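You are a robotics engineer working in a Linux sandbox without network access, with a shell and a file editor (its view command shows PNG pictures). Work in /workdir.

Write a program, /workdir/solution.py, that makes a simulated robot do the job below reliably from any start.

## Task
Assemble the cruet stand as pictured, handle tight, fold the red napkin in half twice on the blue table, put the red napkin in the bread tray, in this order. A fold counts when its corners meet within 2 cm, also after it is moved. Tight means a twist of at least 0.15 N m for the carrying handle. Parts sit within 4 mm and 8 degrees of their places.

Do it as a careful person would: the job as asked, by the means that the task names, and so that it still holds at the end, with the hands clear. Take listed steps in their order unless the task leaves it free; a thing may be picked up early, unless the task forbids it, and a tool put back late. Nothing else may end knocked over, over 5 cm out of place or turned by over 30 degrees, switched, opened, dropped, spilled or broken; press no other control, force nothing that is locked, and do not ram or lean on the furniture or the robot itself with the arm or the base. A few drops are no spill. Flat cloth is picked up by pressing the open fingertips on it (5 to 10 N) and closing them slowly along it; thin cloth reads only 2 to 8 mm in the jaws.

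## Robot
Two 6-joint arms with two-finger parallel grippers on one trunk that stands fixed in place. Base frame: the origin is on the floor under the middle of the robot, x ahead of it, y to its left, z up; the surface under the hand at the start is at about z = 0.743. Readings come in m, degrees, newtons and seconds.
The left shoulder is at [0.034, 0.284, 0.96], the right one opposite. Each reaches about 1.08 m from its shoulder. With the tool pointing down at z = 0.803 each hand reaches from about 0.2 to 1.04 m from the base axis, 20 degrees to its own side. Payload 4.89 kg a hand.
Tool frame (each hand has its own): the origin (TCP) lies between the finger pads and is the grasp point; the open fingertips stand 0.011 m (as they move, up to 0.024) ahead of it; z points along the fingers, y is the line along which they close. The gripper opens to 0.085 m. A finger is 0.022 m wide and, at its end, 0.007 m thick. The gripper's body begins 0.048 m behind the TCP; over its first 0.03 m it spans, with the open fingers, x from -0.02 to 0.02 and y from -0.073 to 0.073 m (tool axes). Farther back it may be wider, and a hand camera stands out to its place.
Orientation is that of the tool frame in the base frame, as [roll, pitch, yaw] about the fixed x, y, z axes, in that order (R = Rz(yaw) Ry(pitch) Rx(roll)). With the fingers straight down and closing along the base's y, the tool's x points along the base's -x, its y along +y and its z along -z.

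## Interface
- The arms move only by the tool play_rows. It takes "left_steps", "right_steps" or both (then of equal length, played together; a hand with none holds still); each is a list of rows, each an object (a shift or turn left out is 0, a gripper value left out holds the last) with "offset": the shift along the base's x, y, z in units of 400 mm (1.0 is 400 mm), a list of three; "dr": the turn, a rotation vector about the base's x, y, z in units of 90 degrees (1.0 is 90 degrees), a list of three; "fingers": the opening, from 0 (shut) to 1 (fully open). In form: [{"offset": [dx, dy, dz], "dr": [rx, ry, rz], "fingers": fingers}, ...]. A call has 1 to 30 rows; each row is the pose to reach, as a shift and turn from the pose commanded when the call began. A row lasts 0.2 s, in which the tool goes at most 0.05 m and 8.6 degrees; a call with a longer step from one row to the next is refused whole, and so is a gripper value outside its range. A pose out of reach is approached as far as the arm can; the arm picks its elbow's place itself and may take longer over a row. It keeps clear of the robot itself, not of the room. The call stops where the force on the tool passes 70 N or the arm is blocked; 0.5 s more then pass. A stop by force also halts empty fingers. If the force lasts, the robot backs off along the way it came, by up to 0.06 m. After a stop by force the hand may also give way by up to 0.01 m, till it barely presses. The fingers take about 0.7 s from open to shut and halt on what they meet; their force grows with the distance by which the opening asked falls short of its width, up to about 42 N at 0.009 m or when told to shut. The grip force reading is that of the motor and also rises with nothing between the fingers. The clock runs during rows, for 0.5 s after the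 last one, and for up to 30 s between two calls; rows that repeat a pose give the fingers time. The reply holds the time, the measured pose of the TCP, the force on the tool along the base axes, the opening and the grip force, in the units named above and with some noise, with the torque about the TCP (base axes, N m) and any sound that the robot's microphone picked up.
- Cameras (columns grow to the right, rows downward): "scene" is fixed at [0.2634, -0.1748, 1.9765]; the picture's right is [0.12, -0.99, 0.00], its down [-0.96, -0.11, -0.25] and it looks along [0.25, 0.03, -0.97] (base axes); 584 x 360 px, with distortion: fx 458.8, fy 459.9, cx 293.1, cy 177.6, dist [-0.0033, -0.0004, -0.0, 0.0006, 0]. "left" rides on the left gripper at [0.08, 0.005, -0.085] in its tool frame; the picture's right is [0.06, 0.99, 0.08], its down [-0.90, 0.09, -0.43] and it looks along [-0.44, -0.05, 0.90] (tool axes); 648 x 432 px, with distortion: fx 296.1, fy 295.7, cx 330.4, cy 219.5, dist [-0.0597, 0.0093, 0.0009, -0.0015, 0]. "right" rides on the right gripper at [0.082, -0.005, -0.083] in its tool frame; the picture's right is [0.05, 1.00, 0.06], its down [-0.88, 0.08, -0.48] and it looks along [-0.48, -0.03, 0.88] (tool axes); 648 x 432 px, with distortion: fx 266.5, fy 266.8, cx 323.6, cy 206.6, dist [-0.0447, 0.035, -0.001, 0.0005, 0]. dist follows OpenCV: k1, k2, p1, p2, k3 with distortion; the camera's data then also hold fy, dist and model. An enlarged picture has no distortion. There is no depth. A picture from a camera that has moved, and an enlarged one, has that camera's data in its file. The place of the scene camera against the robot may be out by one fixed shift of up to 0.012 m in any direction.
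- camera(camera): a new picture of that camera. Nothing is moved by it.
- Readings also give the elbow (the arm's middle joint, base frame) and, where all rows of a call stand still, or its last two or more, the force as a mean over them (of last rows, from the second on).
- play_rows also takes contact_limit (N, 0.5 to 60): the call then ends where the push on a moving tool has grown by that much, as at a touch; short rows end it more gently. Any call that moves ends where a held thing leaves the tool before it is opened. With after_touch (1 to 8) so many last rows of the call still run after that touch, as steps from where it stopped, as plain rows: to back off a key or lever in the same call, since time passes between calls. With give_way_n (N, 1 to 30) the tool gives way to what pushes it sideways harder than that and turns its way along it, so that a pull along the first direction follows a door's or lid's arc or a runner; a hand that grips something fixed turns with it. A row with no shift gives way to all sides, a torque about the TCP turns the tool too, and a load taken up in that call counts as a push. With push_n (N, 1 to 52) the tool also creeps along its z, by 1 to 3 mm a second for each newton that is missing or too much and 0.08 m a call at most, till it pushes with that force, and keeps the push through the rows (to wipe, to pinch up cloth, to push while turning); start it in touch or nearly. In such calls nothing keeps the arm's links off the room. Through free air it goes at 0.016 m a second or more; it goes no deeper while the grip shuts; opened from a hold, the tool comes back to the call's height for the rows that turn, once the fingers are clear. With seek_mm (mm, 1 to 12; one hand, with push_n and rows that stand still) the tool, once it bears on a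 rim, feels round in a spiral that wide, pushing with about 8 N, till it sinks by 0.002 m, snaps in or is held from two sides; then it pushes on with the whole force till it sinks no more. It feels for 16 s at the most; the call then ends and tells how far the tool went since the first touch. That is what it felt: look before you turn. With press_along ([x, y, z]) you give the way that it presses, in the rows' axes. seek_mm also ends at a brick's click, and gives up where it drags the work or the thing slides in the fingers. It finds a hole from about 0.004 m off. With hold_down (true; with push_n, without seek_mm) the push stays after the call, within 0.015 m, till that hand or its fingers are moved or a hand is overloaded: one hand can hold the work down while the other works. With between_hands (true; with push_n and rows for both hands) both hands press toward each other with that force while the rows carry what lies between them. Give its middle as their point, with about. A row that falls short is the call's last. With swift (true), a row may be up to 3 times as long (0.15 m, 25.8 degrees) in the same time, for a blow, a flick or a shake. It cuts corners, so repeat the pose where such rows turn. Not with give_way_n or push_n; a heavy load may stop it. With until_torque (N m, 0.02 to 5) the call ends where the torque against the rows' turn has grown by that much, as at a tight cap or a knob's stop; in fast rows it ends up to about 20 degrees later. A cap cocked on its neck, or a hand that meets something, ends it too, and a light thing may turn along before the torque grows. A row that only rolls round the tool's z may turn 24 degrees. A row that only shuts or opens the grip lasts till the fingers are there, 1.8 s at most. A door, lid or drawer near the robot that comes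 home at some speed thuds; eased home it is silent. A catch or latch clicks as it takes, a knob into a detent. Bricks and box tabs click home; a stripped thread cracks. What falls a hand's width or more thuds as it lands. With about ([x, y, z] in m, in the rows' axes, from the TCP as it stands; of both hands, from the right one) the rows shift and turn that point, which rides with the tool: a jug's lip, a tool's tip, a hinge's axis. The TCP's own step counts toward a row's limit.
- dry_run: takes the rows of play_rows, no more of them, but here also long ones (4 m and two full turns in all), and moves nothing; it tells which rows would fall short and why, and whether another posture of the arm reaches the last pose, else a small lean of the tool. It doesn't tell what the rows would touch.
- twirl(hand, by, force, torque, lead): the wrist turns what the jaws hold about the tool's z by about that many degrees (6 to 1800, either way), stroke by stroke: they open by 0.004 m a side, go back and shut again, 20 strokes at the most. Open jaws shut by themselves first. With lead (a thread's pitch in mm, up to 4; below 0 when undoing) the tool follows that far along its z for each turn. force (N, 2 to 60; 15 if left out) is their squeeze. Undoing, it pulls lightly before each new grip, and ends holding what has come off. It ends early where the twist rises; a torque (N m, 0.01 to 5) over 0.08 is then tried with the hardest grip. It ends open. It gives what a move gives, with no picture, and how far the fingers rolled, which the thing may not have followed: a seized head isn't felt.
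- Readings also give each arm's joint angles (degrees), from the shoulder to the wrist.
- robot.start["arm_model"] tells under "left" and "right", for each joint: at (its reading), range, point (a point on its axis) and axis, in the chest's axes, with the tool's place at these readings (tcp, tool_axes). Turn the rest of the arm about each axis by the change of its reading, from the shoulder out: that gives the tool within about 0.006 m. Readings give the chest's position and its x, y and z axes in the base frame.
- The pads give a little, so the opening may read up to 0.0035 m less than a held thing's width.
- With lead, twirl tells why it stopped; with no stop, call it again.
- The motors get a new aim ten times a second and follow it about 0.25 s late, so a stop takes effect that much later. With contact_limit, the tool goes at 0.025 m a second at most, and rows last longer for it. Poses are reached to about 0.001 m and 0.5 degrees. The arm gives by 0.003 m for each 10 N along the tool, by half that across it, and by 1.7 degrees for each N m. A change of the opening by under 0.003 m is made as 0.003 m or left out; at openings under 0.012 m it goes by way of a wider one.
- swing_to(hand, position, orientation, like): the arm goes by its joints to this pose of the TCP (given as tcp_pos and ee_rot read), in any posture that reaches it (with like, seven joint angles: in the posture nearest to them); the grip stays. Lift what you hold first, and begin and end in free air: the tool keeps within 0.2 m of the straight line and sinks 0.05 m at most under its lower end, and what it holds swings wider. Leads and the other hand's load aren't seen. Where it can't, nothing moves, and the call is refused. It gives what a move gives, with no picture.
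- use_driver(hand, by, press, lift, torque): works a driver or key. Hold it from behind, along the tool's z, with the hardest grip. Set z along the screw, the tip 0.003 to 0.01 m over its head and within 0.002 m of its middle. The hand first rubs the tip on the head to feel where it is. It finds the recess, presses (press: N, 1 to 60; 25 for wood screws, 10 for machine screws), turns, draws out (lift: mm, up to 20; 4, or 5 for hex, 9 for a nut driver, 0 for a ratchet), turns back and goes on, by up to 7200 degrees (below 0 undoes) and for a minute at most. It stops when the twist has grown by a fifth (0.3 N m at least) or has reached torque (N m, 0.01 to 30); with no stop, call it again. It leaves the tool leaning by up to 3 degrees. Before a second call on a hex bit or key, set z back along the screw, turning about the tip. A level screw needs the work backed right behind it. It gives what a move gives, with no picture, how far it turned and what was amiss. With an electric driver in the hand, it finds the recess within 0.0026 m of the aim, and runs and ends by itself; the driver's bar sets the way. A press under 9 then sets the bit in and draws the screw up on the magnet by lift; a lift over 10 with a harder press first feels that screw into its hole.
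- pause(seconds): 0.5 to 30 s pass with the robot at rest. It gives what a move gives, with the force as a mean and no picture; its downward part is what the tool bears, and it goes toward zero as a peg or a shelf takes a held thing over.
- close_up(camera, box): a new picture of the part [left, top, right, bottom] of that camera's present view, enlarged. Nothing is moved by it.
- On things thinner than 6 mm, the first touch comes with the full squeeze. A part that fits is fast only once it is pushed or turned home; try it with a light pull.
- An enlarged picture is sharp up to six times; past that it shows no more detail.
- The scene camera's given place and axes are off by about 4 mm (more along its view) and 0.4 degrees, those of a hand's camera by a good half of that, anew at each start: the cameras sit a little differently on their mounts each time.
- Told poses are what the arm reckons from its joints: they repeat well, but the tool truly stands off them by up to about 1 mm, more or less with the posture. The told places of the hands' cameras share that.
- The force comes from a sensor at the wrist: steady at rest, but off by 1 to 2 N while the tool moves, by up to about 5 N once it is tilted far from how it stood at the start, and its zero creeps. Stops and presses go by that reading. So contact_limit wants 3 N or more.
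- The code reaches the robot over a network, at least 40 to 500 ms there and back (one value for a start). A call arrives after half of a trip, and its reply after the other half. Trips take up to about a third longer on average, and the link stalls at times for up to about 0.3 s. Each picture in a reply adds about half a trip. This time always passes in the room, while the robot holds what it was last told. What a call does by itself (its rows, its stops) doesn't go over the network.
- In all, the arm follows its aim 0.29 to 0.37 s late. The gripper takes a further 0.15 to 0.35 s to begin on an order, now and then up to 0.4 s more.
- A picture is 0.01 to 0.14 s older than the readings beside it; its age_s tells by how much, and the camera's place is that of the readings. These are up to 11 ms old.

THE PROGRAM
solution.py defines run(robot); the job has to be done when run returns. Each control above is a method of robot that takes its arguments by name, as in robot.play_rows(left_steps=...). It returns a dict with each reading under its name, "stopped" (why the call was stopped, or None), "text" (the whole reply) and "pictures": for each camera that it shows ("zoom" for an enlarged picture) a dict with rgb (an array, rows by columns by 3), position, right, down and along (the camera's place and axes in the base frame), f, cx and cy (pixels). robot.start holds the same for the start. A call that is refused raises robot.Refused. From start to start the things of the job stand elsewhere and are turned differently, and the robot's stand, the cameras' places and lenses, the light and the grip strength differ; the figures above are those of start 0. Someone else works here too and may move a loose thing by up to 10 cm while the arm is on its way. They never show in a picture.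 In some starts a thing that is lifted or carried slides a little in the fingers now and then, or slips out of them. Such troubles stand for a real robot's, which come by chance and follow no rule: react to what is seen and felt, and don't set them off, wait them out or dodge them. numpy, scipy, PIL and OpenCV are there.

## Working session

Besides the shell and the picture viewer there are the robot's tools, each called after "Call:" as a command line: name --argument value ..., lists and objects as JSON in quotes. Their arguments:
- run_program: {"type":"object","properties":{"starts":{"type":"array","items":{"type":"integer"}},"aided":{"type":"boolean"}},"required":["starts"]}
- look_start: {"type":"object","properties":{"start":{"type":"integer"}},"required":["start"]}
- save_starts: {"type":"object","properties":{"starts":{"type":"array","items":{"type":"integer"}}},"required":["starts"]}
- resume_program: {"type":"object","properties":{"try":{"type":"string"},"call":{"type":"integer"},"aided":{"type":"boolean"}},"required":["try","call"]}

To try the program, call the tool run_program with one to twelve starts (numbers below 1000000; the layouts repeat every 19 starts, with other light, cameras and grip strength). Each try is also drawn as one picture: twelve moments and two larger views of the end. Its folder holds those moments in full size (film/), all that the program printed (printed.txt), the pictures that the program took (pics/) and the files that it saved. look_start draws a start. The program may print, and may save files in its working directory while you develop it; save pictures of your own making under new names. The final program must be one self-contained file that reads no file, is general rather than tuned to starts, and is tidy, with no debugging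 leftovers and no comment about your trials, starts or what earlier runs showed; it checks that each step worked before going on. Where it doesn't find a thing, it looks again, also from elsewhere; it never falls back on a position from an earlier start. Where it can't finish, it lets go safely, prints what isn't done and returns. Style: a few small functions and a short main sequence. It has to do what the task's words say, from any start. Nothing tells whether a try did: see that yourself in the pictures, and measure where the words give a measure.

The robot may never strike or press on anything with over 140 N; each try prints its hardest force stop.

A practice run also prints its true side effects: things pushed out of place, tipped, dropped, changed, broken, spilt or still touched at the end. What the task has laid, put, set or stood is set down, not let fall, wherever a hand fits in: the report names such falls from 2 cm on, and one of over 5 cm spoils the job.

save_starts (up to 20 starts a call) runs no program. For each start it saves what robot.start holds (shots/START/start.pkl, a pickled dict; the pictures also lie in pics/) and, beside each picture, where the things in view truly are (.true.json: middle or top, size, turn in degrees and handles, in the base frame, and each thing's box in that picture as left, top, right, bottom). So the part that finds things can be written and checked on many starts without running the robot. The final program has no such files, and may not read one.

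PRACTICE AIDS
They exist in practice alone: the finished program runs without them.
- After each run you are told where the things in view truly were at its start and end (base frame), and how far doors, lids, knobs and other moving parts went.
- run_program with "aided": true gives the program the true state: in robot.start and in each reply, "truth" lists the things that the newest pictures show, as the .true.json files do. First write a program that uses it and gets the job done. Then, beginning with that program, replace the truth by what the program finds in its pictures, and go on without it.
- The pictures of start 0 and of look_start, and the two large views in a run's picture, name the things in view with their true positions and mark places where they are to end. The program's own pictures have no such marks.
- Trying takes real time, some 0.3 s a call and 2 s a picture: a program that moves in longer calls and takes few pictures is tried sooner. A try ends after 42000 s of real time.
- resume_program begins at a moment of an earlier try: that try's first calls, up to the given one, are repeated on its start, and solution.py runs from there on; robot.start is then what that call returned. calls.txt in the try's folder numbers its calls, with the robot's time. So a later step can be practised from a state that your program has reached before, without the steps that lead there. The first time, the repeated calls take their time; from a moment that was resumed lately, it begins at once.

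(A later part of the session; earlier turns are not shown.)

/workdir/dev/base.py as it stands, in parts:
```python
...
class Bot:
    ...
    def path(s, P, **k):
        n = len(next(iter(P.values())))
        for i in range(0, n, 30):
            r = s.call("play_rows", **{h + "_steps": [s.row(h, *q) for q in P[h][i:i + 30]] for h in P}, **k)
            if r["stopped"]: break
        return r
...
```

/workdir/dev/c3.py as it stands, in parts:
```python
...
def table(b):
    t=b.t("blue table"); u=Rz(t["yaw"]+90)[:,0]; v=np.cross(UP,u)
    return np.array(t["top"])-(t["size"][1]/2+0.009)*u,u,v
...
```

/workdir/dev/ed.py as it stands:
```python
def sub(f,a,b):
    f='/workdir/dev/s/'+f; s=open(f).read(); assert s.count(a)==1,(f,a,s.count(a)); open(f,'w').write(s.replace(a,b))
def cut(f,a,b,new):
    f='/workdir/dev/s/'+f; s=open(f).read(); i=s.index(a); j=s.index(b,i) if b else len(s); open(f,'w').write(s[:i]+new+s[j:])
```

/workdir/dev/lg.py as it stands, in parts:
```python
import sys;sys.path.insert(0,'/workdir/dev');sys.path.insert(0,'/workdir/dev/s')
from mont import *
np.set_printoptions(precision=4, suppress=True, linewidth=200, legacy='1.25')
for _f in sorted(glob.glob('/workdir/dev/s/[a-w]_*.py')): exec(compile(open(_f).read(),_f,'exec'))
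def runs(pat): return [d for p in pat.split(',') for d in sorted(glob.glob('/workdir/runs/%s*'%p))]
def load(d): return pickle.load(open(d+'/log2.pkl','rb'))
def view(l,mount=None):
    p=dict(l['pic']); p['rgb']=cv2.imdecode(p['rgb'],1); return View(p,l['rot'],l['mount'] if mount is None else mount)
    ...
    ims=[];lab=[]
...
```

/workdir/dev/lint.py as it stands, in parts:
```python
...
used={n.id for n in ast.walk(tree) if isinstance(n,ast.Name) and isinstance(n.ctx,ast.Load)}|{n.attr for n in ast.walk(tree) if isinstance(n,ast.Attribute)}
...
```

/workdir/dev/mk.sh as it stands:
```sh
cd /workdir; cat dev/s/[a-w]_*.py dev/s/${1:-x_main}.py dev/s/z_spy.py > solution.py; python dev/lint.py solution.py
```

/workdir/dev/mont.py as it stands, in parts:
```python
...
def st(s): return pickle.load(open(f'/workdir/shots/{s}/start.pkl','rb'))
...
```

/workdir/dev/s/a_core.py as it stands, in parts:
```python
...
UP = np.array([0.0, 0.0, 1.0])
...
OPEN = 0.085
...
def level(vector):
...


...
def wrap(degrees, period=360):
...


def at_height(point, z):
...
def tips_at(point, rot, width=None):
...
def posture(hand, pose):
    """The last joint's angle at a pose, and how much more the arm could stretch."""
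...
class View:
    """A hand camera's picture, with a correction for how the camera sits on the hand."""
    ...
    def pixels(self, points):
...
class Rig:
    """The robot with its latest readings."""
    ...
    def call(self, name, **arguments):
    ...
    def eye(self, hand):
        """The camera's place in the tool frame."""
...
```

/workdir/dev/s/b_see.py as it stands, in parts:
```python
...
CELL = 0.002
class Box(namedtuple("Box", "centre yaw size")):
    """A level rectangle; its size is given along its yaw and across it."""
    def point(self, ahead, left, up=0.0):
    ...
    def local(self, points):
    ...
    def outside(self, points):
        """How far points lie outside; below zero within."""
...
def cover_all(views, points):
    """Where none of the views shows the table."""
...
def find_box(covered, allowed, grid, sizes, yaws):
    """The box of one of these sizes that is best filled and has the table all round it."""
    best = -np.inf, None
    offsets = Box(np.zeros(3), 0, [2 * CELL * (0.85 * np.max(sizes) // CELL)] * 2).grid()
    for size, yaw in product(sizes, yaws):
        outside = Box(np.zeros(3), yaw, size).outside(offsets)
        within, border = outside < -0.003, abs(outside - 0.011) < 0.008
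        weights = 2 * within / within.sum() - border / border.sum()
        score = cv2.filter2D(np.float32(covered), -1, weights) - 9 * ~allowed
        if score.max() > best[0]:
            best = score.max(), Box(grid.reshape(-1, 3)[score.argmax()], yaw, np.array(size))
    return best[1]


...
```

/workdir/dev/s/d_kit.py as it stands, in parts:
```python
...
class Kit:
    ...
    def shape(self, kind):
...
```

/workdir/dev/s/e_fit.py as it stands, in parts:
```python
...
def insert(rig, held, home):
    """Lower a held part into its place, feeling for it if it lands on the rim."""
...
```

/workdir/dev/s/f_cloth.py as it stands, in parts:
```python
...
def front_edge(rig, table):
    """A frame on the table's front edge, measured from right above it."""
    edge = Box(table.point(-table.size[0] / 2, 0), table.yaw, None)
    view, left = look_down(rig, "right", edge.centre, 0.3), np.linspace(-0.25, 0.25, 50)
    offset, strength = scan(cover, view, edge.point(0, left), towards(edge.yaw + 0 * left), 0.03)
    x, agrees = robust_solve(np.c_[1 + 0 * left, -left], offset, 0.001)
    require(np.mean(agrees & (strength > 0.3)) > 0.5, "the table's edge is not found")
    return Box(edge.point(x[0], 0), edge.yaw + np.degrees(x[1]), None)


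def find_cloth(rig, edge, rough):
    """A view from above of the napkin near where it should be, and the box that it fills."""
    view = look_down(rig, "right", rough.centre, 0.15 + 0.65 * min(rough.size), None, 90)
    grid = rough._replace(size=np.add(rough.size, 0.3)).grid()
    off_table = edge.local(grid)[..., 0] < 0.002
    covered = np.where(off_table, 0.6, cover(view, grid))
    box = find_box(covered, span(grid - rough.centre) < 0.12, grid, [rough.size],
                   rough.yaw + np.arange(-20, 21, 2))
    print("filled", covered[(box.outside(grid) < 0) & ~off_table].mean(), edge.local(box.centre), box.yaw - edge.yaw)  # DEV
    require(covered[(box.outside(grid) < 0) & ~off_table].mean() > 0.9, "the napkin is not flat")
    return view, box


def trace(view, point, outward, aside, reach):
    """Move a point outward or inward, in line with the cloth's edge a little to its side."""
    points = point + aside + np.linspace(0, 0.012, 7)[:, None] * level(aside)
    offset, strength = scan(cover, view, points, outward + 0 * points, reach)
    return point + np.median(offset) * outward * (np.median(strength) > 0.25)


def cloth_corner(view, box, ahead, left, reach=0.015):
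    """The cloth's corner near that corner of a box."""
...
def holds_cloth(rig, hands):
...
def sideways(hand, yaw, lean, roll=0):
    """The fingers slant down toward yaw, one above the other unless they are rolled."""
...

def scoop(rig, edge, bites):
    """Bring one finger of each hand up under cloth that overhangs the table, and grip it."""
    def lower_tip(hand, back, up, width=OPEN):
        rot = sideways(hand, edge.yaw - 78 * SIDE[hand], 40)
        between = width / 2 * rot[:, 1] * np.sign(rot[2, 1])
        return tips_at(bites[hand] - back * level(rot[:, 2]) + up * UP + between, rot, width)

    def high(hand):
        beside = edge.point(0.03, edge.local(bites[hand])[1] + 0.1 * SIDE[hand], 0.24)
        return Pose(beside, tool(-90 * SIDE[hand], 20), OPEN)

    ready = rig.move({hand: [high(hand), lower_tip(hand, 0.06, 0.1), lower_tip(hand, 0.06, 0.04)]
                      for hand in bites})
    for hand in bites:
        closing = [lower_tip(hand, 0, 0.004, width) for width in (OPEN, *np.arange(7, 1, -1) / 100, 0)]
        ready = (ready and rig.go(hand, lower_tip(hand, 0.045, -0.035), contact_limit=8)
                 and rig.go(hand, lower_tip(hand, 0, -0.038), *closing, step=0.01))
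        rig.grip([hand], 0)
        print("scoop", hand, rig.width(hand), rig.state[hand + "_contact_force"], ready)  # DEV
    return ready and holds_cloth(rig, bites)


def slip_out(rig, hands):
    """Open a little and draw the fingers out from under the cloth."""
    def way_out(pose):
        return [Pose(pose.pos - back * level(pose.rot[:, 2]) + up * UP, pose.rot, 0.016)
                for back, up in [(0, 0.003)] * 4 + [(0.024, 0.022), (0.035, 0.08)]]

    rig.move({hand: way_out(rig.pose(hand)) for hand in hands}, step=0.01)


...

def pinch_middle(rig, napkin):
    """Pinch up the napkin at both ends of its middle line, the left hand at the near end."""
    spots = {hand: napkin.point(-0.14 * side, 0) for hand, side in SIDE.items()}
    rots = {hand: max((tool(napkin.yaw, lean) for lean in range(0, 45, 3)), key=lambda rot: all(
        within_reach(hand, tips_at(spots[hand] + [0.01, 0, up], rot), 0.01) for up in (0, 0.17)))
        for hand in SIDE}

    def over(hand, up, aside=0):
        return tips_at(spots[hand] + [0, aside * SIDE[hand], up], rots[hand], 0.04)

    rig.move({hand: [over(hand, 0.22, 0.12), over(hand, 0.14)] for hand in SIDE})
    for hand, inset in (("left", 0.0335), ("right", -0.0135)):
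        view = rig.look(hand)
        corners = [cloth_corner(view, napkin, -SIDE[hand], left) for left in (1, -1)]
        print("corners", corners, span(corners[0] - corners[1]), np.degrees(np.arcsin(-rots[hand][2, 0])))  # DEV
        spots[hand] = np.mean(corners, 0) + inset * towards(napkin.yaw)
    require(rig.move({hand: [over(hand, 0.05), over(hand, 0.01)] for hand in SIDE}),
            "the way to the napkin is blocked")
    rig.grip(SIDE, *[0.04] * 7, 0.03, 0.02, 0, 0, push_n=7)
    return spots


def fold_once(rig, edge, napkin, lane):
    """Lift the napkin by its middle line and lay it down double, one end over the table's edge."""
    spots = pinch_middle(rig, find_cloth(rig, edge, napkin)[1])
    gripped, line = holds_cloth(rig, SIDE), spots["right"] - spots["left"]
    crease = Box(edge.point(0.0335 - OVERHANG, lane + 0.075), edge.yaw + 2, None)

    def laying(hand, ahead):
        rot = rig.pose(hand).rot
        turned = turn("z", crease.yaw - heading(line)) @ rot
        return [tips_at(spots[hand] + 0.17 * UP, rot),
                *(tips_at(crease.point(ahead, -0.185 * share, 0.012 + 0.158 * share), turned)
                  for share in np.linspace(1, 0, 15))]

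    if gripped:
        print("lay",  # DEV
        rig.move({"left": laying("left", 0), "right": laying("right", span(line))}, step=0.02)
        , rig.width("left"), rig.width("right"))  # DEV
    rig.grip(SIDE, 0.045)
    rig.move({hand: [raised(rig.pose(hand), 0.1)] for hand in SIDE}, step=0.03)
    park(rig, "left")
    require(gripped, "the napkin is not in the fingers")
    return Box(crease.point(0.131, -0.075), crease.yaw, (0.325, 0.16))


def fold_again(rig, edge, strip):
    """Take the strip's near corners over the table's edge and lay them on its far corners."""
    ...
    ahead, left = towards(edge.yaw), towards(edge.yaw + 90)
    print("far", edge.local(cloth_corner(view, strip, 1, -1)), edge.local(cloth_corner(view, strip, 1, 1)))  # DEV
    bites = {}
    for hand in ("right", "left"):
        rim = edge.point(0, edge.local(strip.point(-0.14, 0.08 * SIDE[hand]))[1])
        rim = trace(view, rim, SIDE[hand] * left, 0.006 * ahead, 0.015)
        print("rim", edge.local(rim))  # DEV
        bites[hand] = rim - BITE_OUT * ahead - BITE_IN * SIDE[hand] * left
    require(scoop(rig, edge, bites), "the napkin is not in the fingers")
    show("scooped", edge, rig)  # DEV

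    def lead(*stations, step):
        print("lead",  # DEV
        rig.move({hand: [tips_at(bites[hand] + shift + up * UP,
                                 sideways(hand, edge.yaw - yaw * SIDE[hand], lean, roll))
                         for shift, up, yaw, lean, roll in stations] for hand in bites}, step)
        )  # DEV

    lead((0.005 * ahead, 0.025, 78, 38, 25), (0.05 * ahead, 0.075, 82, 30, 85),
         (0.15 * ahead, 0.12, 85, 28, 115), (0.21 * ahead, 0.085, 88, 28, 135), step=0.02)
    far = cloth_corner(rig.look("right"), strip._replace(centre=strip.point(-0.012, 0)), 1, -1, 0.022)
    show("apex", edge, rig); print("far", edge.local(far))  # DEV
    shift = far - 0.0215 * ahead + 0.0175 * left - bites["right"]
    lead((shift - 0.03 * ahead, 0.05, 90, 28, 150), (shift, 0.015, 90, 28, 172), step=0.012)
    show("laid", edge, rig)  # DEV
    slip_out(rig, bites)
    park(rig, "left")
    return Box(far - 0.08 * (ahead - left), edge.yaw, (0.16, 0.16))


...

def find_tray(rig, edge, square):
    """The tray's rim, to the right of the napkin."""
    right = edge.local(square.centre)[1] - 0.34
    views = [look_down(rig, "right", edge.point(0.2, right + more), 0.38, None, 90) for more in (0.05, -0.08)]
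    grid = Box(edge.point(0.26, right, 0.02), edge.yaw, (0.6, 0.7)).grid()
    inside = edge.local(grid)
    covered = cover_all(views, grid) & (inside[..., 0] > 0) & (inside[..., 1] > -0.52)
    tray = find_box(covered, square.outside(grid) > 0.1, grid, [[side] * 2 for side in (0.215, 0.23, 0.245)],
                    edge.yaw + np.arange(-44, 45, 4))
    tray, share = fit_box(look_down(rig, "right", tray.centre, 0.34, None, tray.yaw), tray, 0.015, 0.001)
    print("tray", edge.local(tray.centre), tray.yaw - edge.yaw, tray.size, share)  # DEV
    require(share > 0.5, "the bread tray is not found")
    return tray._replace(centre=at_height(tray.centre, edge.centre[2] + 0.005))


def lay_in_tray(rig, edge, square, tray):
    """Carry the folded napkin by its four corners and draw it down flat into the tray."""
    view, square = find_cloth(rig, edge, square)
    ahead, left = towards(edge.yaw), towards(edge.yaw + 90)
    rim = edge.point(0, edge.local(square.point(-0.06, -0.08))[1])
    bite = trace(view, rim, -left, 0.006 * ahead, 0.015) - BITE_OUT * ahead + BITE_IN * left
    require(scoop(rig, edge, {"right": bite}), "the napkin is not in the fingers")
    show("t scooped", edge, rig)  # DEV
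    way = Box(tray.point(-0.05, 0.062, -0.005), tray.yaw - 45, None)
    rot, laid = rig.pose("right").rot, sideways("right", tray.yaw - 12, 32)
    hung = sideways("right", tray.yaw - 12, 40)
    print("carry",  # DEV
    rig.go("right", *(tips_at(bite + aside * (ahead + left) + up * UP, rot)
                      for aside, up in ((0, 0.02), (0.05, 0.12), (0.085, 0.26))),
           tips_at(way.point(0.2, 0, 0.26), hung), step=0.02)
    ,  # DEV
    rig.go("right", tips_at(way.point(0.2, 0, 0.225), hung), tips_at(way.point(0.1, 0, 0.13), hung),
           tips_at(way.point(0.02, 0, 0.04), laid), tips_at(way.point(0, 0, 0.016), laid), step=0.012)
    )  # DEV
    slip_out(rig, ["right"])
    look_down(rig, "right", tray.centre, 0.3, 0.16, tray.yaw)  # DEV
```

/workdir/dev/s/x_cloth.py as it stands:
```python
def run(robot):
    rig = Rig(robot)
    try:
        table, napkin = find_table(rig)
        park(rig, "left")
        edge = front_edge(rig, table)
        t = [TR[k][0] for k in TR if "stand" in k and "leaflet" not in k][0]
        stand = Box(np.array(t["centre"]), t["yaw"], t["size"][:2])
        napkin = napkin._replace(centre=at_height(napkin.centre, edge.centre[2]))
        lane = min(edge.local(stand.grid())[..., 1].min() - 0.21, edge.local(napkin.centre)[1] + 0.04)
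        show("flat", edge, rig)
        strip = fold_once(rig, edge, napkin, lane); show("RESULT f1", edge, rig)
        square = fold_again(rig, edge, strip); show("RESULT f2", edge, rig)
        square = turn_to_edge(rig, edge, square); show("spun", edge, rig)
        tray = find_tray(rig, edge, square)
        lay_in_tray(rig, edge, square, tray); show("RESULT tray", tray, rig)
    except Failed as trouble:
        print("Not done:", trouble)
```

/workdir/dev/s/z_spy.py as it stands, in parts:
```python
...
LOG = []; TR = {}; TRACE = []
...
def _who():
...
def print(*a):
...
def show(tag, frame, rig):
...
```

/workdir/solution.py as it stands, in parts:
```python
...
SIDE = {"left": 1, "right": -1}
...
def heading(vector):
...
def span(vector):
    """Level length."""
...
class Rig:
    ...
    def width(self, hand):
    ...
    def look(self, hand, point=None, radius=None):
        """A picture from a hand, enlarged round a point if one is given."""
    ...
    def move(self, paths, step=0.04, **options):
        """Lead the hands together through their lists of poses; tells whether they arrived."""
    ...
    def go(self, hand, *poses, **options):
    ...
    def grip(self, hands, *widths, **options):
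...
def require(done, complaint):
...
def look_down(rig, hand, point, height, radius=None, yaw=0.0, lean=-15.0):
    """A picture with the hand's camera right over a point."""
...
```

```bash
cd /workdir; cat > /tmp/t.py <<'EOF'
import sys; sys.path.insert(0,'/workdir/dev')
from lg import *
print(st(0)['arm_model']['right']['range'])
h='right'
for x in (0.38,0.45,0.57):
  for ty in (-5,3):
    o=[]
    for y in (-0.2,-0.15,-0.12,-0.1,-0.08,-0.05,0,0.03):
        E=Box(np.array([x,0,0.74]),ty,None)
        def lt(back,up):
            rot=sideways(h,ty+78,40); return tips_at(E.point(-0.015,y-0.055)-back*level(rot[:,2])+up*UP+OPEN/2*rot[:,1]*np.sign(rot[2,1]),rot,OPEN)
        a=[posture(h,lt(*q)) for q in ((0.06,0.1),(0.06,0.04),(0,0))]
        e=posture(h,tips_at(E.point(0.27,y-0.065,0.015),sideways(h,ty+90,28,172)))[0]
        o.append('%.2f:%d/%d(%.2f)>%d'%(y,a[1][0]%360-360,a[2][0]%360-360,max(q[1] for q in a),e))
    print(x,ty,*o)
EOF
python /tmp/t.py
```

```text
[[-170.0, 170.0], [-95.0, 112.0], [0.0, 0.0], [2.0, 164.0], [-66.0, 273.0], [-170.0, 170.0], [-175.0, 175.0]]
0.38 -5 -0.20:-208/-187(0.70)>-17 -0.15:-191/-170(0.71)>-11 -0.12:-181/-161(0.70)>-7 -0.10:-173/-155(0.70)>-5 -0.08:-167/-150(0.69)>-3 -0.05:-157/-143(0.67)>0 0.00:-144/-134(0.63)>5 0.03:-138/-130(0.61)>8
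0.38 3 -0.20:-209/-193(0.64)>-20 -0.15:-197/-180(0.65)>-15 -0.12:-189/-172(0.65)>-12 -0.10:-183/-167(0.65)>-10 -0.08:-178/-162(0.64)>-8 -0.05:-170/-155(0.63)>-4 0.00:-157/-146(0.61)>0 0.03:-151/-140(0.59)>3
0.45 -5 -0.20:-196/-180(0.64)>-15 -0.15:-183/-167(0.64)>-10 -0.12:-175/-160(0.63)>-7 -0.10:-170/-156(0.62)>-4 -0.08:-165/-152(0.62)>-2 -0.05:-157/-146(0.60)>0 0.00:-147/-138(0.57)>4 0.03:-142/-134(0.55)>7
0.45 3 -0.20:-201/-188(0.57)>-19 -0.15:-191/-178(0.58)>-15 -0.12:-184/-171(0.58)>-12 -0.10:-180/-167(0.58)>-10 -0.08:-176/-163(0.57)>-8 -0.05:-169/-158(0.56)>-5 0.00:-159/-149(0.55)>0 0.03:-154/-144(0.53)>1
0.57 -5 -0.20:-184/-173(0.52)>-13 -0.15:-175/-165(0.51)>-8 -0.12:-170/-160(0.51)>-6 -0.10:-166/-156(0.50)>-4 -0.08:-163/-153(0.49)>-2 -0.05:-158/-149(0.48)>0 0.00:-150/-142(0.46)>3 0.03:-146/-139(0.44)>6
0.57 3 -0.20:-192/-183(0.45)>-18 -0.15:-185/-175(0.45)>-14 -0.12:-180/-171(0.45)>-12 -0.10:-177/-167(0.45)>-10 -0.08:-174/-164(0.45)>-8 -0.05:-169/-160(0.44)>-6 0.00:-161/-153(0.43)>-2 0.03:-157/-149(0.42)>0
```

```bash
cd /workdir; cat > /tmp/p.py <<'EOF'
import sys; sys.path.insert(0,'/workdir/dev')
from ed import *
sub('b_see.py','''    best = -np.inf, None
    offsets = Box(np.zeros(3), 0, [2 * CELL * (0.85 * np.max(sizes) // CELL)] * 2).grid()
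''','''    best, side = (-np.inf, None), 2 * CELL * (0.85 * np.max(sizes) // CELL)
    offsets = Box(np.zeros(3), heading(grid[1, 0] - grid[0, 0]), (side, side)).grid()
''')
f='f_cloth.py'
cut(f,'def find_cloth','def trace','''def cloth_box(views, edge, rough):
    """The box that the napkin fills, near where it should be."""
    grid = rough._replace(size=np.add(rough.size, 0.3)).grid()
    on_table = edge.local(grid)[..., 0] > 0.002
    covered = np.where(on_table, cover_all(views, grid), 0.6)
    box = find_box(covered, span(grid - rough.centre) < 0.12, grid, [rough.size],
                   rough.yaw + np.arange(-20, 21, 2))
    print("filled", covered[(box.outside(grid) < 0) & on_table].mean(), edge.local(box.centre), box.yaw - edge.yaw)  # DEV
    require(covered[(box.outside(grid) < 0) & on_table].mean() > 0.9, "the napkin is not flat")
    return box


def find_cloth(rig, edge, rough):
    view = look_down(rig, "right", rough.centre, 0.2 + 0.5 * min(rough.size), None, 90)
    return view, cloth_box([view], edge, rough)


''')
cut(f,'def scoop','def slip_out','''def scoop(rig, edge, bites):
    """Bring one finger up under cloth that overhangs the table and grip it; gives the rolls used."""
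    def lower_tip(hand, back, up, width=OPEN):
        rot = sideways(hand, edge.yaw - 78 * SIDE[hand], 40, rolls[hand])
        between = width / 2 * rot[:, 1] * np.sign(rot[2, 1])
        return tips_at(bites[hand] - back * level(rot[:, 2]) + up * UP + between, rot, width)

    rolls = dict.fromkeys(bites, 0)
    for hand in bites:
        if not 0 < SIDE[hand] * posture(hand, lower_tip(hand, 0.042, 0))[0] < 170:
            rolls[hand] = 180
    require(rig.move({hand: [lower_tip(hand, 0.042, up) for up in (0.16, 0.03)] for hand in bites}),
            "the table's edge cannot be reached")
    for hand in bites:
        closing = [lower_tip(hand, 0, 0.004, width) for width in (OPEN, *np.arange(7, 1, -1) / 100, 0)]
        ready = (rig.go(hand, lower_tip(hand, 0.042, -0.038), lower_tip(hand, 0, -0.038), contact_limit=8)
                 and rig.go(hand, *closing, step=0.01))
        rig.grip([hand], 0)
        print("scoop", hand, rolls[hand], rig.width(hand), rig.state[hand + "_contact_force"], ready)  # DEV
        require(ready and holds_cloth(rig, [hand]), "the napkin is not in the fingers")
    return rolls


''')
sub(f,'''    for hand, inset in (("left", 0.0335), ("right", -0.0135)):
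        view = rig.look(hand)
        corners = [cloth_corner(view, napkin, -SIDE[hand], left) for left in (1, -1)]
''','''    views = [rig.look(hand) for hand in SIDE]
    require(span(cloth_box(views, edge, napkin).centre - napkin.centre) < 0.012, "the napkin moved")
    for hand, view, inset in zip(SIDE, views, (0.0335, -0.0135)):
        corners = [cloth_corner(view, napkin, -SIDE[hand], left) for left in (1, -1)]
''')
sub(f,'def pinch_middle(rig, napkin)','def pinch_middle(rig, edge, napkin)')
sub(f,'pinch_middle(rig, find','pinch_middle(rig, edge, find')
sub(f,'''    require(scoop(rig, edge, bites), "the napkin is not in the fingers")''','''    rolls = scoop(rig, edge, bites)''')
sub(f,'''lean, roll))
''','''lean, rolls[hand] + roll))
''')
sub(f,'(shift - 0.03 * ahead, 0.05, 90, 28, 150), (shift, 0.015, 90, 28, 172)','(shift - 0.03 * ahead, 0.05, 90, 28, 150), (shift, 0.015, 90, 28, 165)')
sub(f,'''    require(scoop(rig, edge, {"right": bite}), "the napkin is not in the fingers")''','''    roll = scoop(rig, edge, {"right": bite})["right"]''')
sub(f,'tray.yaw - 12, 32)','tray.yaw - 12, 32, roll)')
sub(f,'tray.yaw - 12, 40)','tray.yaw - 12, 40, roll)')
sub(f,'''    edge = Box(table.point(-table.size[0] / 2, 0), table.yaw, None)''','''    edge = Box(table.point(-table.size[0] / 2, 0), table.yaw, None)
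    edge = edge._replace(centre=edge.point(0, -edge.centre[1]))''')
sub(f,'''"""A frame on the table's front edge, measured from right above it."""''','''"""A frame on the table's front edge straight ahead of the robot, measured from above."""''')
sub(f,'''def find_tray(rig, edge, square):''','''def find_tray(rig, table, edge, square):''')
sub(f,'''    inside = edge.local(grid)
    covered = cover_all(views, grid) & (inside[..., 0] > 0) & (inside[..., 1] > -0.52)
''','''    covered = cover_all(views, grid) & (table.outside(grid) < -0.01)
''')
sub('x_cloth.py','find_tray(rig, edge','find_tray(rig, table, edge')
sub('x_cloth.py','''min(edge.local(stand.grid())[..., 1].min() - 0.21, edge.local(napkin.centre)[1] + 0.04)''','''min(edge.local(stand.grid())[..., 1].min() - 0.2, max(edge.local(napkin.centre)[1] - 0.05, 0))''')
EOF
python /tmp/p.py; sed -i 's/^cd \/workdir; cat/cd \/workdir; cat/; s/python dev\/lint.py solution.py/python dev\/lint.py solution.py | grep -v "undefined show\\|undefined TR\\| in top"/' dev/mk.sh; sh dev/mk.sh x_cloth
```

```text
unused: ['Kit', 'assemble'] lines 1218
```

Call:
run_program --starts '[2,9]' --aided true

```text
start 2: the program ran to its end; ended at 220 s after 94 calls; force stops 0; side effects: none; picture: runs/034_start2/film.png
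truly, at the start (base frame, m): cruet stand middle [0.687, 0.37, 0.769], turned -83.0 degrees; oil cruet middle [0.705, 0.52, 0.798], turned 128.0 degrees; vinegar cruet middle [0.489, 0.51, 0.798], turned 34.0 degrees; salt pot middle [0.565, 0.426, 0.776], turned -132.0 degrees; paprika pot middle [0.548, 0.283, 0.776], turned 109.0 degrees; cork stopper middle [0.488, 0.265, 0.761], turned 48.0 degrees; cork stopper middle [0.562, 0.523, 0.761], turned 104.0 degrees; carrying handle middle [0.631, 0.531, 0.814], turned -127.0 degrees; red napkin middle [0.599, 0.043, 0.75], its own corners [[0.414, 0.189, 0.75], [0.454, -0.131, 0.75], [0.775, -0.097, 0.75], [0.735, 0.223, 0.75]], 100% lying open; blue table top [0.686, 0.08, 0.749], turned -87.0 degrees; bread tray inside top [0.628, -0.26, 0.754], turned -73.0 degrees; bread tray middle [0.628, -0.26, 0.762], turned -73.0 degrees
truly, at the end (base frame, m): cruet stand middle [0.687, 0.37, 0.769], turned -83.0 degrees; oil cruet middle [0.705, 0.52, 0.798], turned 128.0 degrees; vinegar cruet middle [0.489, 0.51, 0.798], turned 34.0 degrees; salt pot middle [0.565, 0.426, 0.776], turned -132.0 degrees; paprika pot middle [0.548, 0.283, 0.776], turned 109.0 degrees; cork stopper middle [0.488, 0.265, 0.761], turned 48.0 degrees; cork stopper middle [0.562, 0.523, 0.761], turned 104.0 degrees; carrying handle middle [0.631, 0.531, 0.814], turned -127.0 degrees; red napkin middle [0.664, -0.287, 0.77], its own corners [[0.748, -0.266, 0.77], [0.538, -0.227, 0.771], [0.546, -0.229, 0.755], [0.624, -0.256, 0.755]], 22% lying open; blue table top [0.686, 0.08, 0.749], turned -87.0 degrees; bread tray inside top [0.628, -0.26, 0.754], turned -73.0 degrees; bread tray middle [0.628, -0.26, 0.762], turned -73.0 degrees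; red tape gun middle [0.525, 0.778, 0.778], turned -19.0 degrees
RESULT f1 [[-23,-64,-7],[-19,-67,-2],[303,-60,2],[297,-49,1]] max 326
RESULT f2 [[292,-63,16],[282,-72,24],[290,-60,2],[287,-51,1]] max 31
RESULT tray [[113,-40,16],[-77,58,17],[-70,54,1],[-3,6,1]] max 214

start 9: the program ran to its end; ended at 236 s after 96 calls; force stops 0; side effects: none; picture: runs/034_start9/film.png
truly, at the start (base frame, m): cruet stand middle [0.83, 0.075, 0.75], turned -95.0 degrees; oil cruet middle [0.664, 0.243, 0.777], turned -141.0 degrees; vinegar cruet middle [0.879, 0.33, 0.777], turned 54.0 degrees; salt pot middle [0.653, 0.345, 0.757], turned 57.0 degrees; paprika pot middle [0.633, 0.146, 0.757], turned 168.0 degrees; cork stopper middle [0.581, 0.061, 0.743], turned 173.0 degrees; cork stopper middle [0.627, 0.057, 0.743], turned -141.0 degrees; carrying handle middle [0.785, 0.281, 0.791], turned -88.0 degrees; red napkin middle [0.743, -0.179, 0.732], its own corners [[0.583, -0.005, 0.733], [0.571, -0.328, 0.733], [0.894, -0.346, 0.733], [0.906, -0.023, 0.733]], 100% lying open; blue table top [0.825, -0.15, 0.732], turned -93.0 degrees; bread tray inside top [0.755, -0.467, 0.737], turned -94.0 degrees; red tape gun middle [0.779, 0.474, 0.761], turned -4.0 degrees; bread tray middle [0.755, -0.467, 0.745], turned -94.0 degrees
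truly, at the end (base frame, m): cruet stand middle [0.83, 0.075, 0.75], turned -95.0 degrees; oil cruet middle [0.664, 0.243, 0.777], turned -141.0 degrees; vinegar cruet middle [0.879, 0.33, 0.777], turned 54.0 degrees; salt pot middle [0.653, 0.345, 0.757], turned 57.0 degrees; paprika pot middle [0.633, 0.146, 0.757], turned 168.0 degrees; cork stopper middle [0.581, 0.061, 0.743], turned 173.0 degrees; cork stopper middle [0.627, 0.057, 0.743], turned -141.0 degrees; carrying handle middle [0.785, 0.281, 0.791], turned -88.0 degrees; red napkin middle [0.743, -0.471, 0.741], its own corners [[0.673, -0.391, 0.738], [0.693, -0.388, 0.739], [0.677, -0.397, 0.739], [0.682, -0.397, 0.738]], 25% lying open; blue table top [0.825, -0.15, 0.732], turned -93.0 degrees; bread tray inside top [0.755, -0.467, 0.737], turned -94.0 degrees; bread tray middle [0.755, -0.467, 0.745], turned -94.0 degrees
RESULT f1 [[-25,-245,-11],[-20,-250,-5],[302,-246,1],[295,-239,0]] max 327
RESULT f2 [[278,-250,1],[268,-255,0],[287,-244,1],[282,-239,0]] max 22
RESULT tray [[-86,71,0],[-67,75,1],[-82,65,1],[-77,66,0]] max 20
```

```bash
cd /workdir; for s in 2 9; do cut -c1-200 runs/034_start$s/out.txt | tail -n +8; done; python dev/lg.py 034 6 320 "i>17 and 'find_tray' not in tag"
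```

```text
[49] RESULT f1 [[-23,-64,-7],[-19,-67,-2],[303,-60,2],[297,-49,1]] max 326
[52] filled 0.9862890720639843 [0.1492 0.0149 0.    ] 2.0000000000000004
[52] far [ 0.309  -0.0622  0.    ] [0.309  0.1055 0.    ]
[52] rim [ 0.     -0.0694  0.    ]
[52] rim [-0.     0.094  0.   ]
[57] scoop right 0 0.002 [-2.1, -0.2, 6.5] True
[60] scoop left 0 0.002 [1.3, 0.4, -1.2] True
[60] scooped [[-22,-57,20],[-12,-61,23],[293,-61,2],[288,-52,1]] max 315 tip [-16,-43,3]
[61] lead True
[62] apex [[198,-49,106],[189,-60,104],[287,-61,2],[284,-52,1]] max 142 tip [195,-41,84]
[62] far [ 0.2943 -0.06    0.    ]
[63] lead True
[63] laid [[278,-52,37],[264,-58,38],[290,-59,2],[287,-50,1]] max 44 tip [273,-43,15]
[66] RESULT f2 [[292,-63,16],[282,-72,24],[290,-60,2],[287,-51,1]] max 31
[69] filled 0.938447117637869 [0.2203 0.016  0.    ] 4.0
[69] square [array([ 0.2973, -0.0784,  0.    ]), array([0.2915, 0.1039, 0.    ]), array([ 0.1482, -0.0734,  0.    ]), array([0.1467, 0.0895, 0.    ])]
[73] slid [1.7, -0.4, 4.4] [0.0005 0.0001 0.0138] None
[74] spun [[-10,-59,13],[-15,-49,23],[-6,-53,2],[3,-50,1]] max 28 tip [72,16,49]
[81] tray [ 0.2328 -0.2728  0.02  ] 13.729810607337052 [0.2459 0.2459] 1.0
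[83] filled 0.9529373580006492 [0.0785 0.014  0.    ] 0.0
[87] scoop right 0 0.002 [-1.0, 0.2, 3.4] True
[87] t scooped [[-4,-66,34],[-13,-52,28],[-4,-48,19],[3,-59,2]] max 33 tip [-15,-32,5]
[90] carry True True
[94] RESULT tray [[113,-40,16],[-77,58,17],[-70,54,1],[-3,6,1]] max 214
[49] RESULT f1 [[-25,-245,-11],[-20,-250,-5],[302,-246,1],[295,-239,0]] max 327
[52] filled 0.987021521274848 [ 0.1472 -0.1702  0.    ] 2.0
[52] far [ 0.3072 -0.248   0.    ] [ 0.3085 -0.081   0.    ]
[52] rim [-0.    -0.252  0.   ]
[52] rim [-0.     -0.0896  0.    ]
[57] scoop right 180 0.002 [0.4, -1.1, -1.5] True
[60] scoop left 0 0.002 [0.3, -6.5, 1.7] True
[60] scooped [[-23,-238,18],[-12,-244,22],[279,-248,1],[273,-242,0]] max 303 tip [-16,-224,0]
[61] lead True
[62] apex [[199,-231,108],[186,-245,107],[278,-248,1],[272,-242,0]] max 140 tip [195,-224,86]
[62] far [ 0.2805 -0.2492  0.    ]
[63] lead True
[63] laid [[264,-241,35],[249,-248,37],[287,-244,1],[282,-239,0]] max 53 tip [259,-231,14]
[67] RESULT f2 [[278,-250,1],[268,-255,0],[287,-244,1],[282,-239,0]] max 22
[71] filled 0.9871895016403687 [ 0.2065 -0.1732  0.    ] 4.0
[71] square [array([ 0.2893, -0.2496,  0.    ]), array([ 0.2826, -0.0803,  0.    ]), array([ 0.1328, -0.2655,  0.    ]), array([ 0.1228, -0.0975,  0.    ])]
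[75] slid [1.9, -0.4, 4.3] [ 0.0011 -0.0003  0.0131] None
[76] spun [[-25,-241,-4],[-28,-230,-3],[-20,-249,-3],[-14,-244,-3]] max 21 tip [55,-174,48]
[83] tray [ 0.2538 -0.4551  0.02  ] -0.6973311433945653 [0.228 0.228] 1.0
[85] filled 0.9786772677990604 [ 0.063  -0.1732  0.    ] 0.0
[89] scoop right 180 0.0032 [0.0, 1.2, 5.4] True
[89] t scooped [[-24,-245,33],[-26,-234,19],[-16,-242,26],[-11,-238,19]] max 20 tip [-14,-224,6]
[92] carry True True
[96] RESULT tray [[-86,71,0],[-67,75,1],[-82,65,1],[-77,66,0]] max 20
```

View /workdir/v/a.jpg

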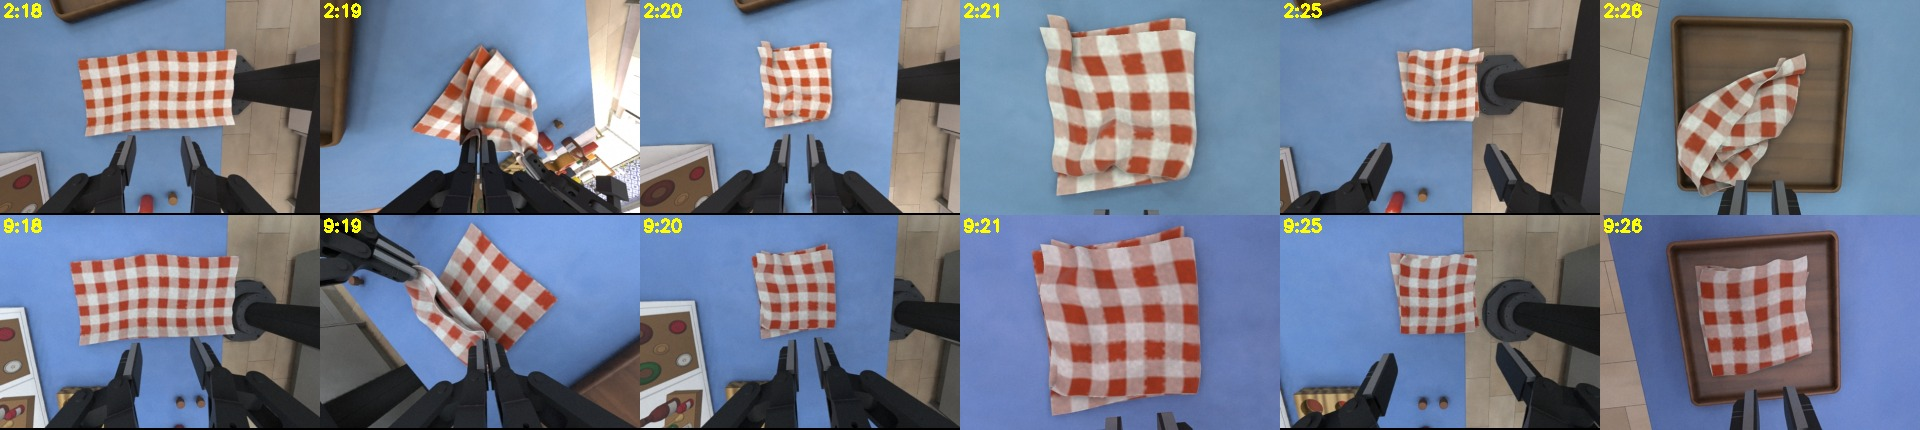

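```bash
cd /workdir; cat >> dev/s/z_spy.py <<'EOF'
    if SNAP and tag not in ("flat",): snap(rig, tag)

SNAP = False
def snap(rig, tag, hands=()):
    if not hasattr(rig, "scene"): rig.scene = View(rig.call("camera", camera="scene")["pictures"]["scene"], np.eye(3), np.zeros(6))
    v = rig.scene; c = np.array(TR["red napkin"][0]["centre"]); u, w = v.pixels(c + 0.17 * np.r_[v.axes, -v.axes]); H, W = v.picture["rgb"].shape[:2]
    box = np.clip([u.min(), w.min(), u.max(), w.max()], 0, [W, H] * 2).astype(int).tolist()
    p = dict(rig.call("close_up", camera="scene", box=box)["pictures"]["zoom"]); p["rgb"] = cv2.imencode(".png", p["rgb"])[1]
    LOG.append(dict(tag="snap " + tag, cam="scene", pic=p, rot=np.eye(3), mount=np.zeros(6), truth=dict(TR), call=len(TRACE)))
    rig.tag = "snap " + tag
    for h in hands: rig.look(h)
    rig.tag = ""
EOF
cat > dev/state.py <<'EOF'
"""python dev/state.py RUNS -> dev/s/y_state.py with the mounts of those tries, keyed by the true table top"""
from lg import *
S={}
for d in runs(sys.argv[1]):
    L=load(d)['log']; key=tuple(L[-1]['truth']['blue table'][0]['top'])
    S[key]=dict(start=int(d.split('start')[-1]),**{h:np.round([l for l in L if l['cam']==h][-1]['mount'],5).tolist() for h in SIDE})
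open('/workdir/dev/s/y_state.py','w').write('''
STATE = %r
def resumed(robot):
    rig = Rig(robot); rig.call("camera", camera="scene"); t = TR["blue table"][0]; s = STATE[tuple(t["top"])]
    rig.mount = {h: np.array(s[h]) for h in SIDE}; yaw = wrap(t["yaw"] + 90, 180); rig.number = s["start"]
    table = Box(np.array(t["top"]), yaw, np.sort(t["size"][:2]) + 0.02)
    edge = Box(table.point(-table.size[0] / 2, 0), yaw, None)
    return rig, table, edge._replace(centre=edge.point(0, -edge.centre[1]))
'''%S)
EOF
python dev/state.py 034
cat > dev/s/x_res.py <<'EOF'


def run(robot):
    rig, table, edge = resumed(robot)
    strip = Box(at_height(TR["red napkin"][0]["centre"], edge.centre[2]), edge.yaw, (0.325, 0.16))
    _play = Rig.play
    def play(self, rows, options, tolerance=0.004):
        who = _who(); n = 5 if "scoop" in who and len(rows[0]) == 1 and not options else 6 if "lead" in who else 30
        for i in range(0, len(rows), n):
            ok = _play(self, rows[i:i + n], options, tolerance)
            if n < 30 or options: show("step", edge, rig); snap(rig, "step", SIDE)
        return ok
    Rig.play = play
    square = fold_again(rig, edge, strip); show("RESULT f2", edge, rig); snap(rig, "end", SIDE)
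EOF
sed -i 's/dev\/s\/z_spy.py/dev\/s\/y_state.py dev\/s\/z_spy.py/' dev/mk.sh; sh dev/mk.sh x_res
```

```text
undefined snap in run
undefined _who in play
undefined snap in play
unused: ['find_table', 'Kit', 'assemble', 'front_edge', 'fold_once', 'turn_to_edge', 'find_tray', 'lay_in_tray'] lines 1220
```

Call:
resume_program --try "runs/034_start2" --call 49 --aided true

```text
start 2: the program ran to its end; ended at 169 s after 73 calls; force stops 0; side effects: none; picture: runs/035_start2/film.png
truly, at the start (base frame, m): cruet stand middle [0.687, 0.37, 0.769], turned -83.0 degrees; oil cruet middle [0.705, 0.52, 0.798], turned 128.0 degrees; vinegar cruet middle [0.489, 0.51, 0.798], turned 34.0 degrees; salt pot middle [0.565, 0.426, 0.776], turned -132.0 degrees; paprika pot middle [0.548, 0.283, 0.776], turned 109.0 degrees; cork stopper middle [0.488, 0.265, 0.761], turned 48.0 degrees; cork stopper middle [0.562, 0.523, 0.761], turned 104.0 degrees; carrying handle middle [0.631, 0.531, 0.814], turned -127.0 degrees; red napkin middle [0.599, 0.043, 0.75], its own corners [[0.414, 0.189, 0.75], [0.454, -0.131, 0.75], [0.775, -0.097, 0.75], [0.735, 0.223, 0.75]], 100% lying open; blue table top [0.686, 0.08, 0.749], turned -87.0 degrees; bread tray inside top [0.628, -0.26, 0.754], turned -73.0 degrees; bread tray middle [0.628, -0.26, 0.762], turned -73.0 degrees
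truly, at the end (base frame, m): cruet stand middle [0.687, 0.37, 0.769], turned -83.0 degrees; oil cruet middle [0.705, 0.52, 0.798], turned 128.0 degrees; vinegar cruet middle [0.489, 0.51, 0.798], turned 34.0 degrees; salt pot middle [0.565, 0.426, 0.776], turned -132.0 degrees; paprika pot middle [0.548, 0.283, 0.776], turned 109.0 degrees; cork stopper middle [0.488, 0.265, 0.761], turned 48.0 degrees; cork stopper middle [0.562, 0.523, 0.761], turned 104.0 degrees; carrying handle middle [0.631, 0.531, 0.814], turned -127.0 degrees; red napkin middle [0.608, 0.023, 0.754], its own corners [[0.686, -0.048, 0.759], [0.681, -0.056, 0.765], [0.679, -0.045, 0.75], [0.676, -0.035, 0.75]], 26% lying open; blue table top [0.686, 0.08, 0.749], turned -87.0 degrees; bread tray inside top [0.628, -0.26, 0.754], turned -73.0 degrees; bread tray middle [0.628, -0.26, 0.762], turned -73.0 degrees; red tape gun middle [0.525, 0.778, 0.778], turned -19.0 degrees
RESULT f2 [[301,-64,10],[295,-72,16],[294,-61,1],[291,-50,1]] max 26
```

```bash
cd /workdir; cut -c1-200 runs/035_start2/out.txt | grep "step\|RES\|scoop "; python dev/lg.py 035 5 380 "l['cam']=='scene'"; python - <<'EOF'
import sys; sys.path.insert(0,'/workdir/dev')
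from lg import *
print([t['who'] for t in load(runs('035')[0])['trace']][5:16])
EOF
```

```text
[8] step [[-24,-64,-7],[-20,-67,-2],[302,-60,2],[297,-50,1]] max 326 tip [-7,-2,-21]
[13] step [[-21,-56,24],[-15,-60,27],[302,-60,2],[297,-50,1]] max 324 tip [-6,-3,22]
[17] step [[-20,-55,24],[-12,-61,29],[302,-60,2],[297,-50,1]] max 323 tip [-12,-31,13]
[21] step [[-22,-56,22],[-15,-60,27],[294,-62,1],[289,-51,1]] max 317 tip [-16,-42,5]
[25] scoop right 0 0.002 [-2.0, 0.3, 5.8] True
[26] step [[-22,-56,22],[-15,-61,27],[294,-62,1],[289,-51,1]] max 317 tip [-16,-42,5]
[30] step [[-22,-56,22],[-15,-60,27],[294,-62,1],[289,-51,1]] max 317 tip [-16,-42,5]
[34] step [[-22,-56,22],[-15,-60,27],[294,-62,1],[288,-51,1]] max 317 tip [-16,-42,5]
[38] step [[-22,-55,22],[-15,-60,27],[291,-61,1],[288,-51,1]] max 314 tip [-16,-42,5]
[42] scoop left 0 0.0025 [1.0, -1.9, 3.3] True
[43] step [[-4,-52,55],[2,-61,57],[287,-62,1],[285,-52,1]] max 296 tip [1,-42,36]
[47] step [[34,-49,96],[34,-61,96],[286,-62,1],[283,-52,1]] max 270 tip [35,-42,74]
[51] step [[136,-48,141],[131,-61,142],[286,-62,1],[283,-52,1]] max 210 tip [134,-42,120]
[55] step [[199,-50,106],[191,-60,107],[286,-62,1],[284,-52,1]] max 142 tip [196,-43,85]
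[60] step [[254,-51,62],[243,-60,65],[286,-62,1],[284,-52,1]] max 77 tip [249,-44,41]
[64] step [[279,-52,35],[265,-59,39],[294,-59,2],[291,-49,1]] max 47 tip [272,-44,16]
[70] RESULT f2 [[301,-64,10],[295,-72,16],[294,-61,1],[291,-50,1]] max 26
['fold_again/find_cloth/look_down', 'fold_again/scoop/play/play', 'fold_again/scoop/play/play', 'fold_again/scoop/play/snap', 'fold_again/scoop/play/snap', 'fold_again/scoop/play/snap', 'fold_again/scoop/play/snap', 'fold_again/scoop/play/play', 'fold_again/scoop/play/snap', 'fold_again/scoop/play/snap', 'fold_again/scoop/play/snap']
```

View /workdir/v/a.jpg

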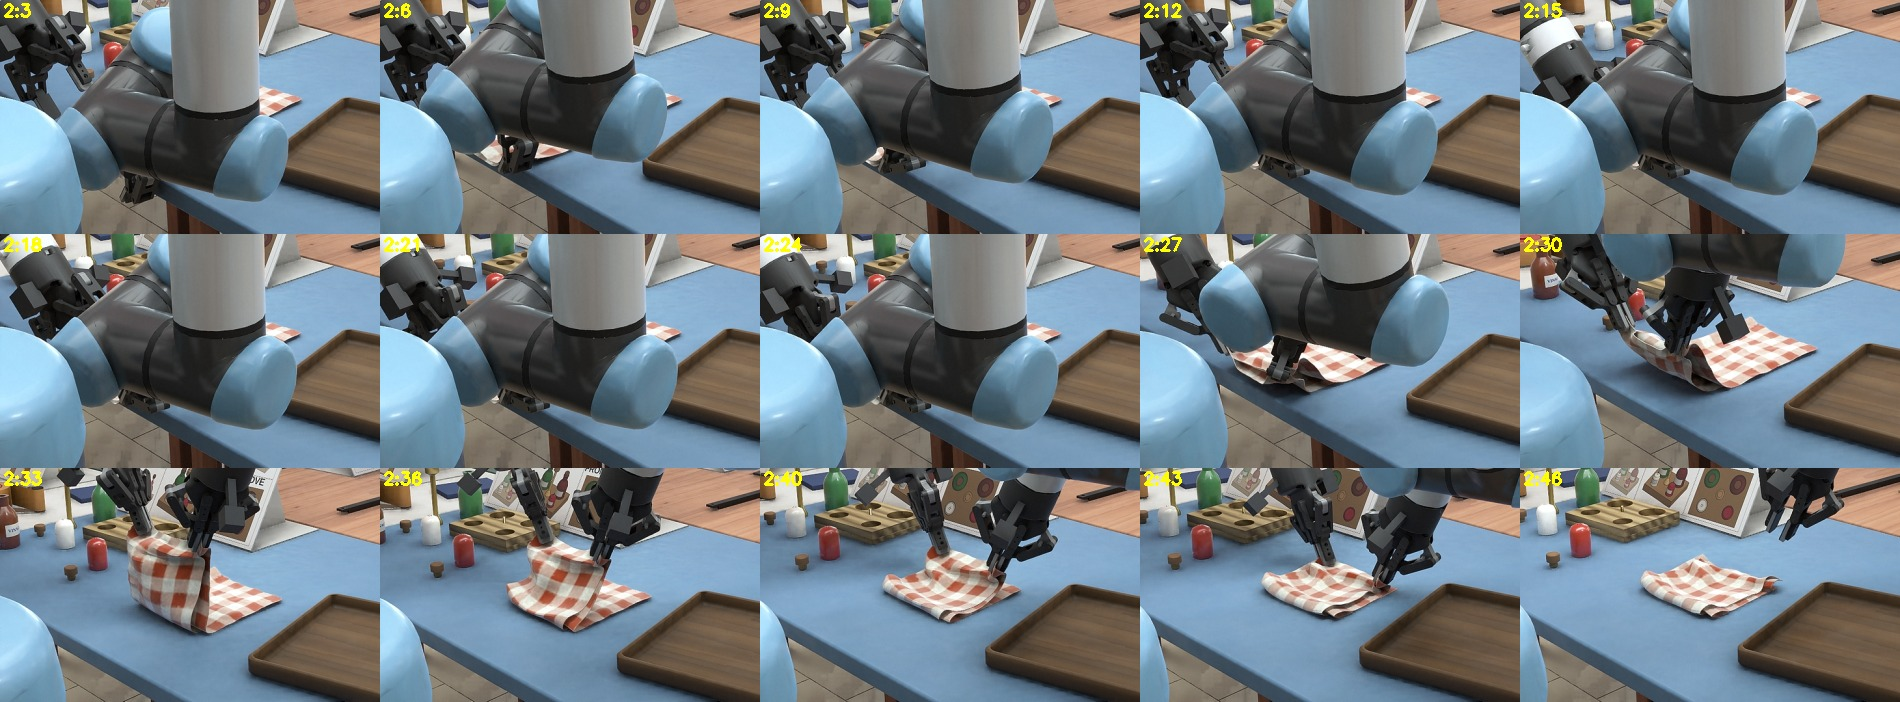

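```bash
cd /workdir; python dev/lg.py 035 6 320 "l['cam']!='scene' and i in (4,7,10,13,22,25,14,17,20,23,26,29,34,37,41,44,47,31,35,38,42,45,48,32)"
```

```text
(no output)
```

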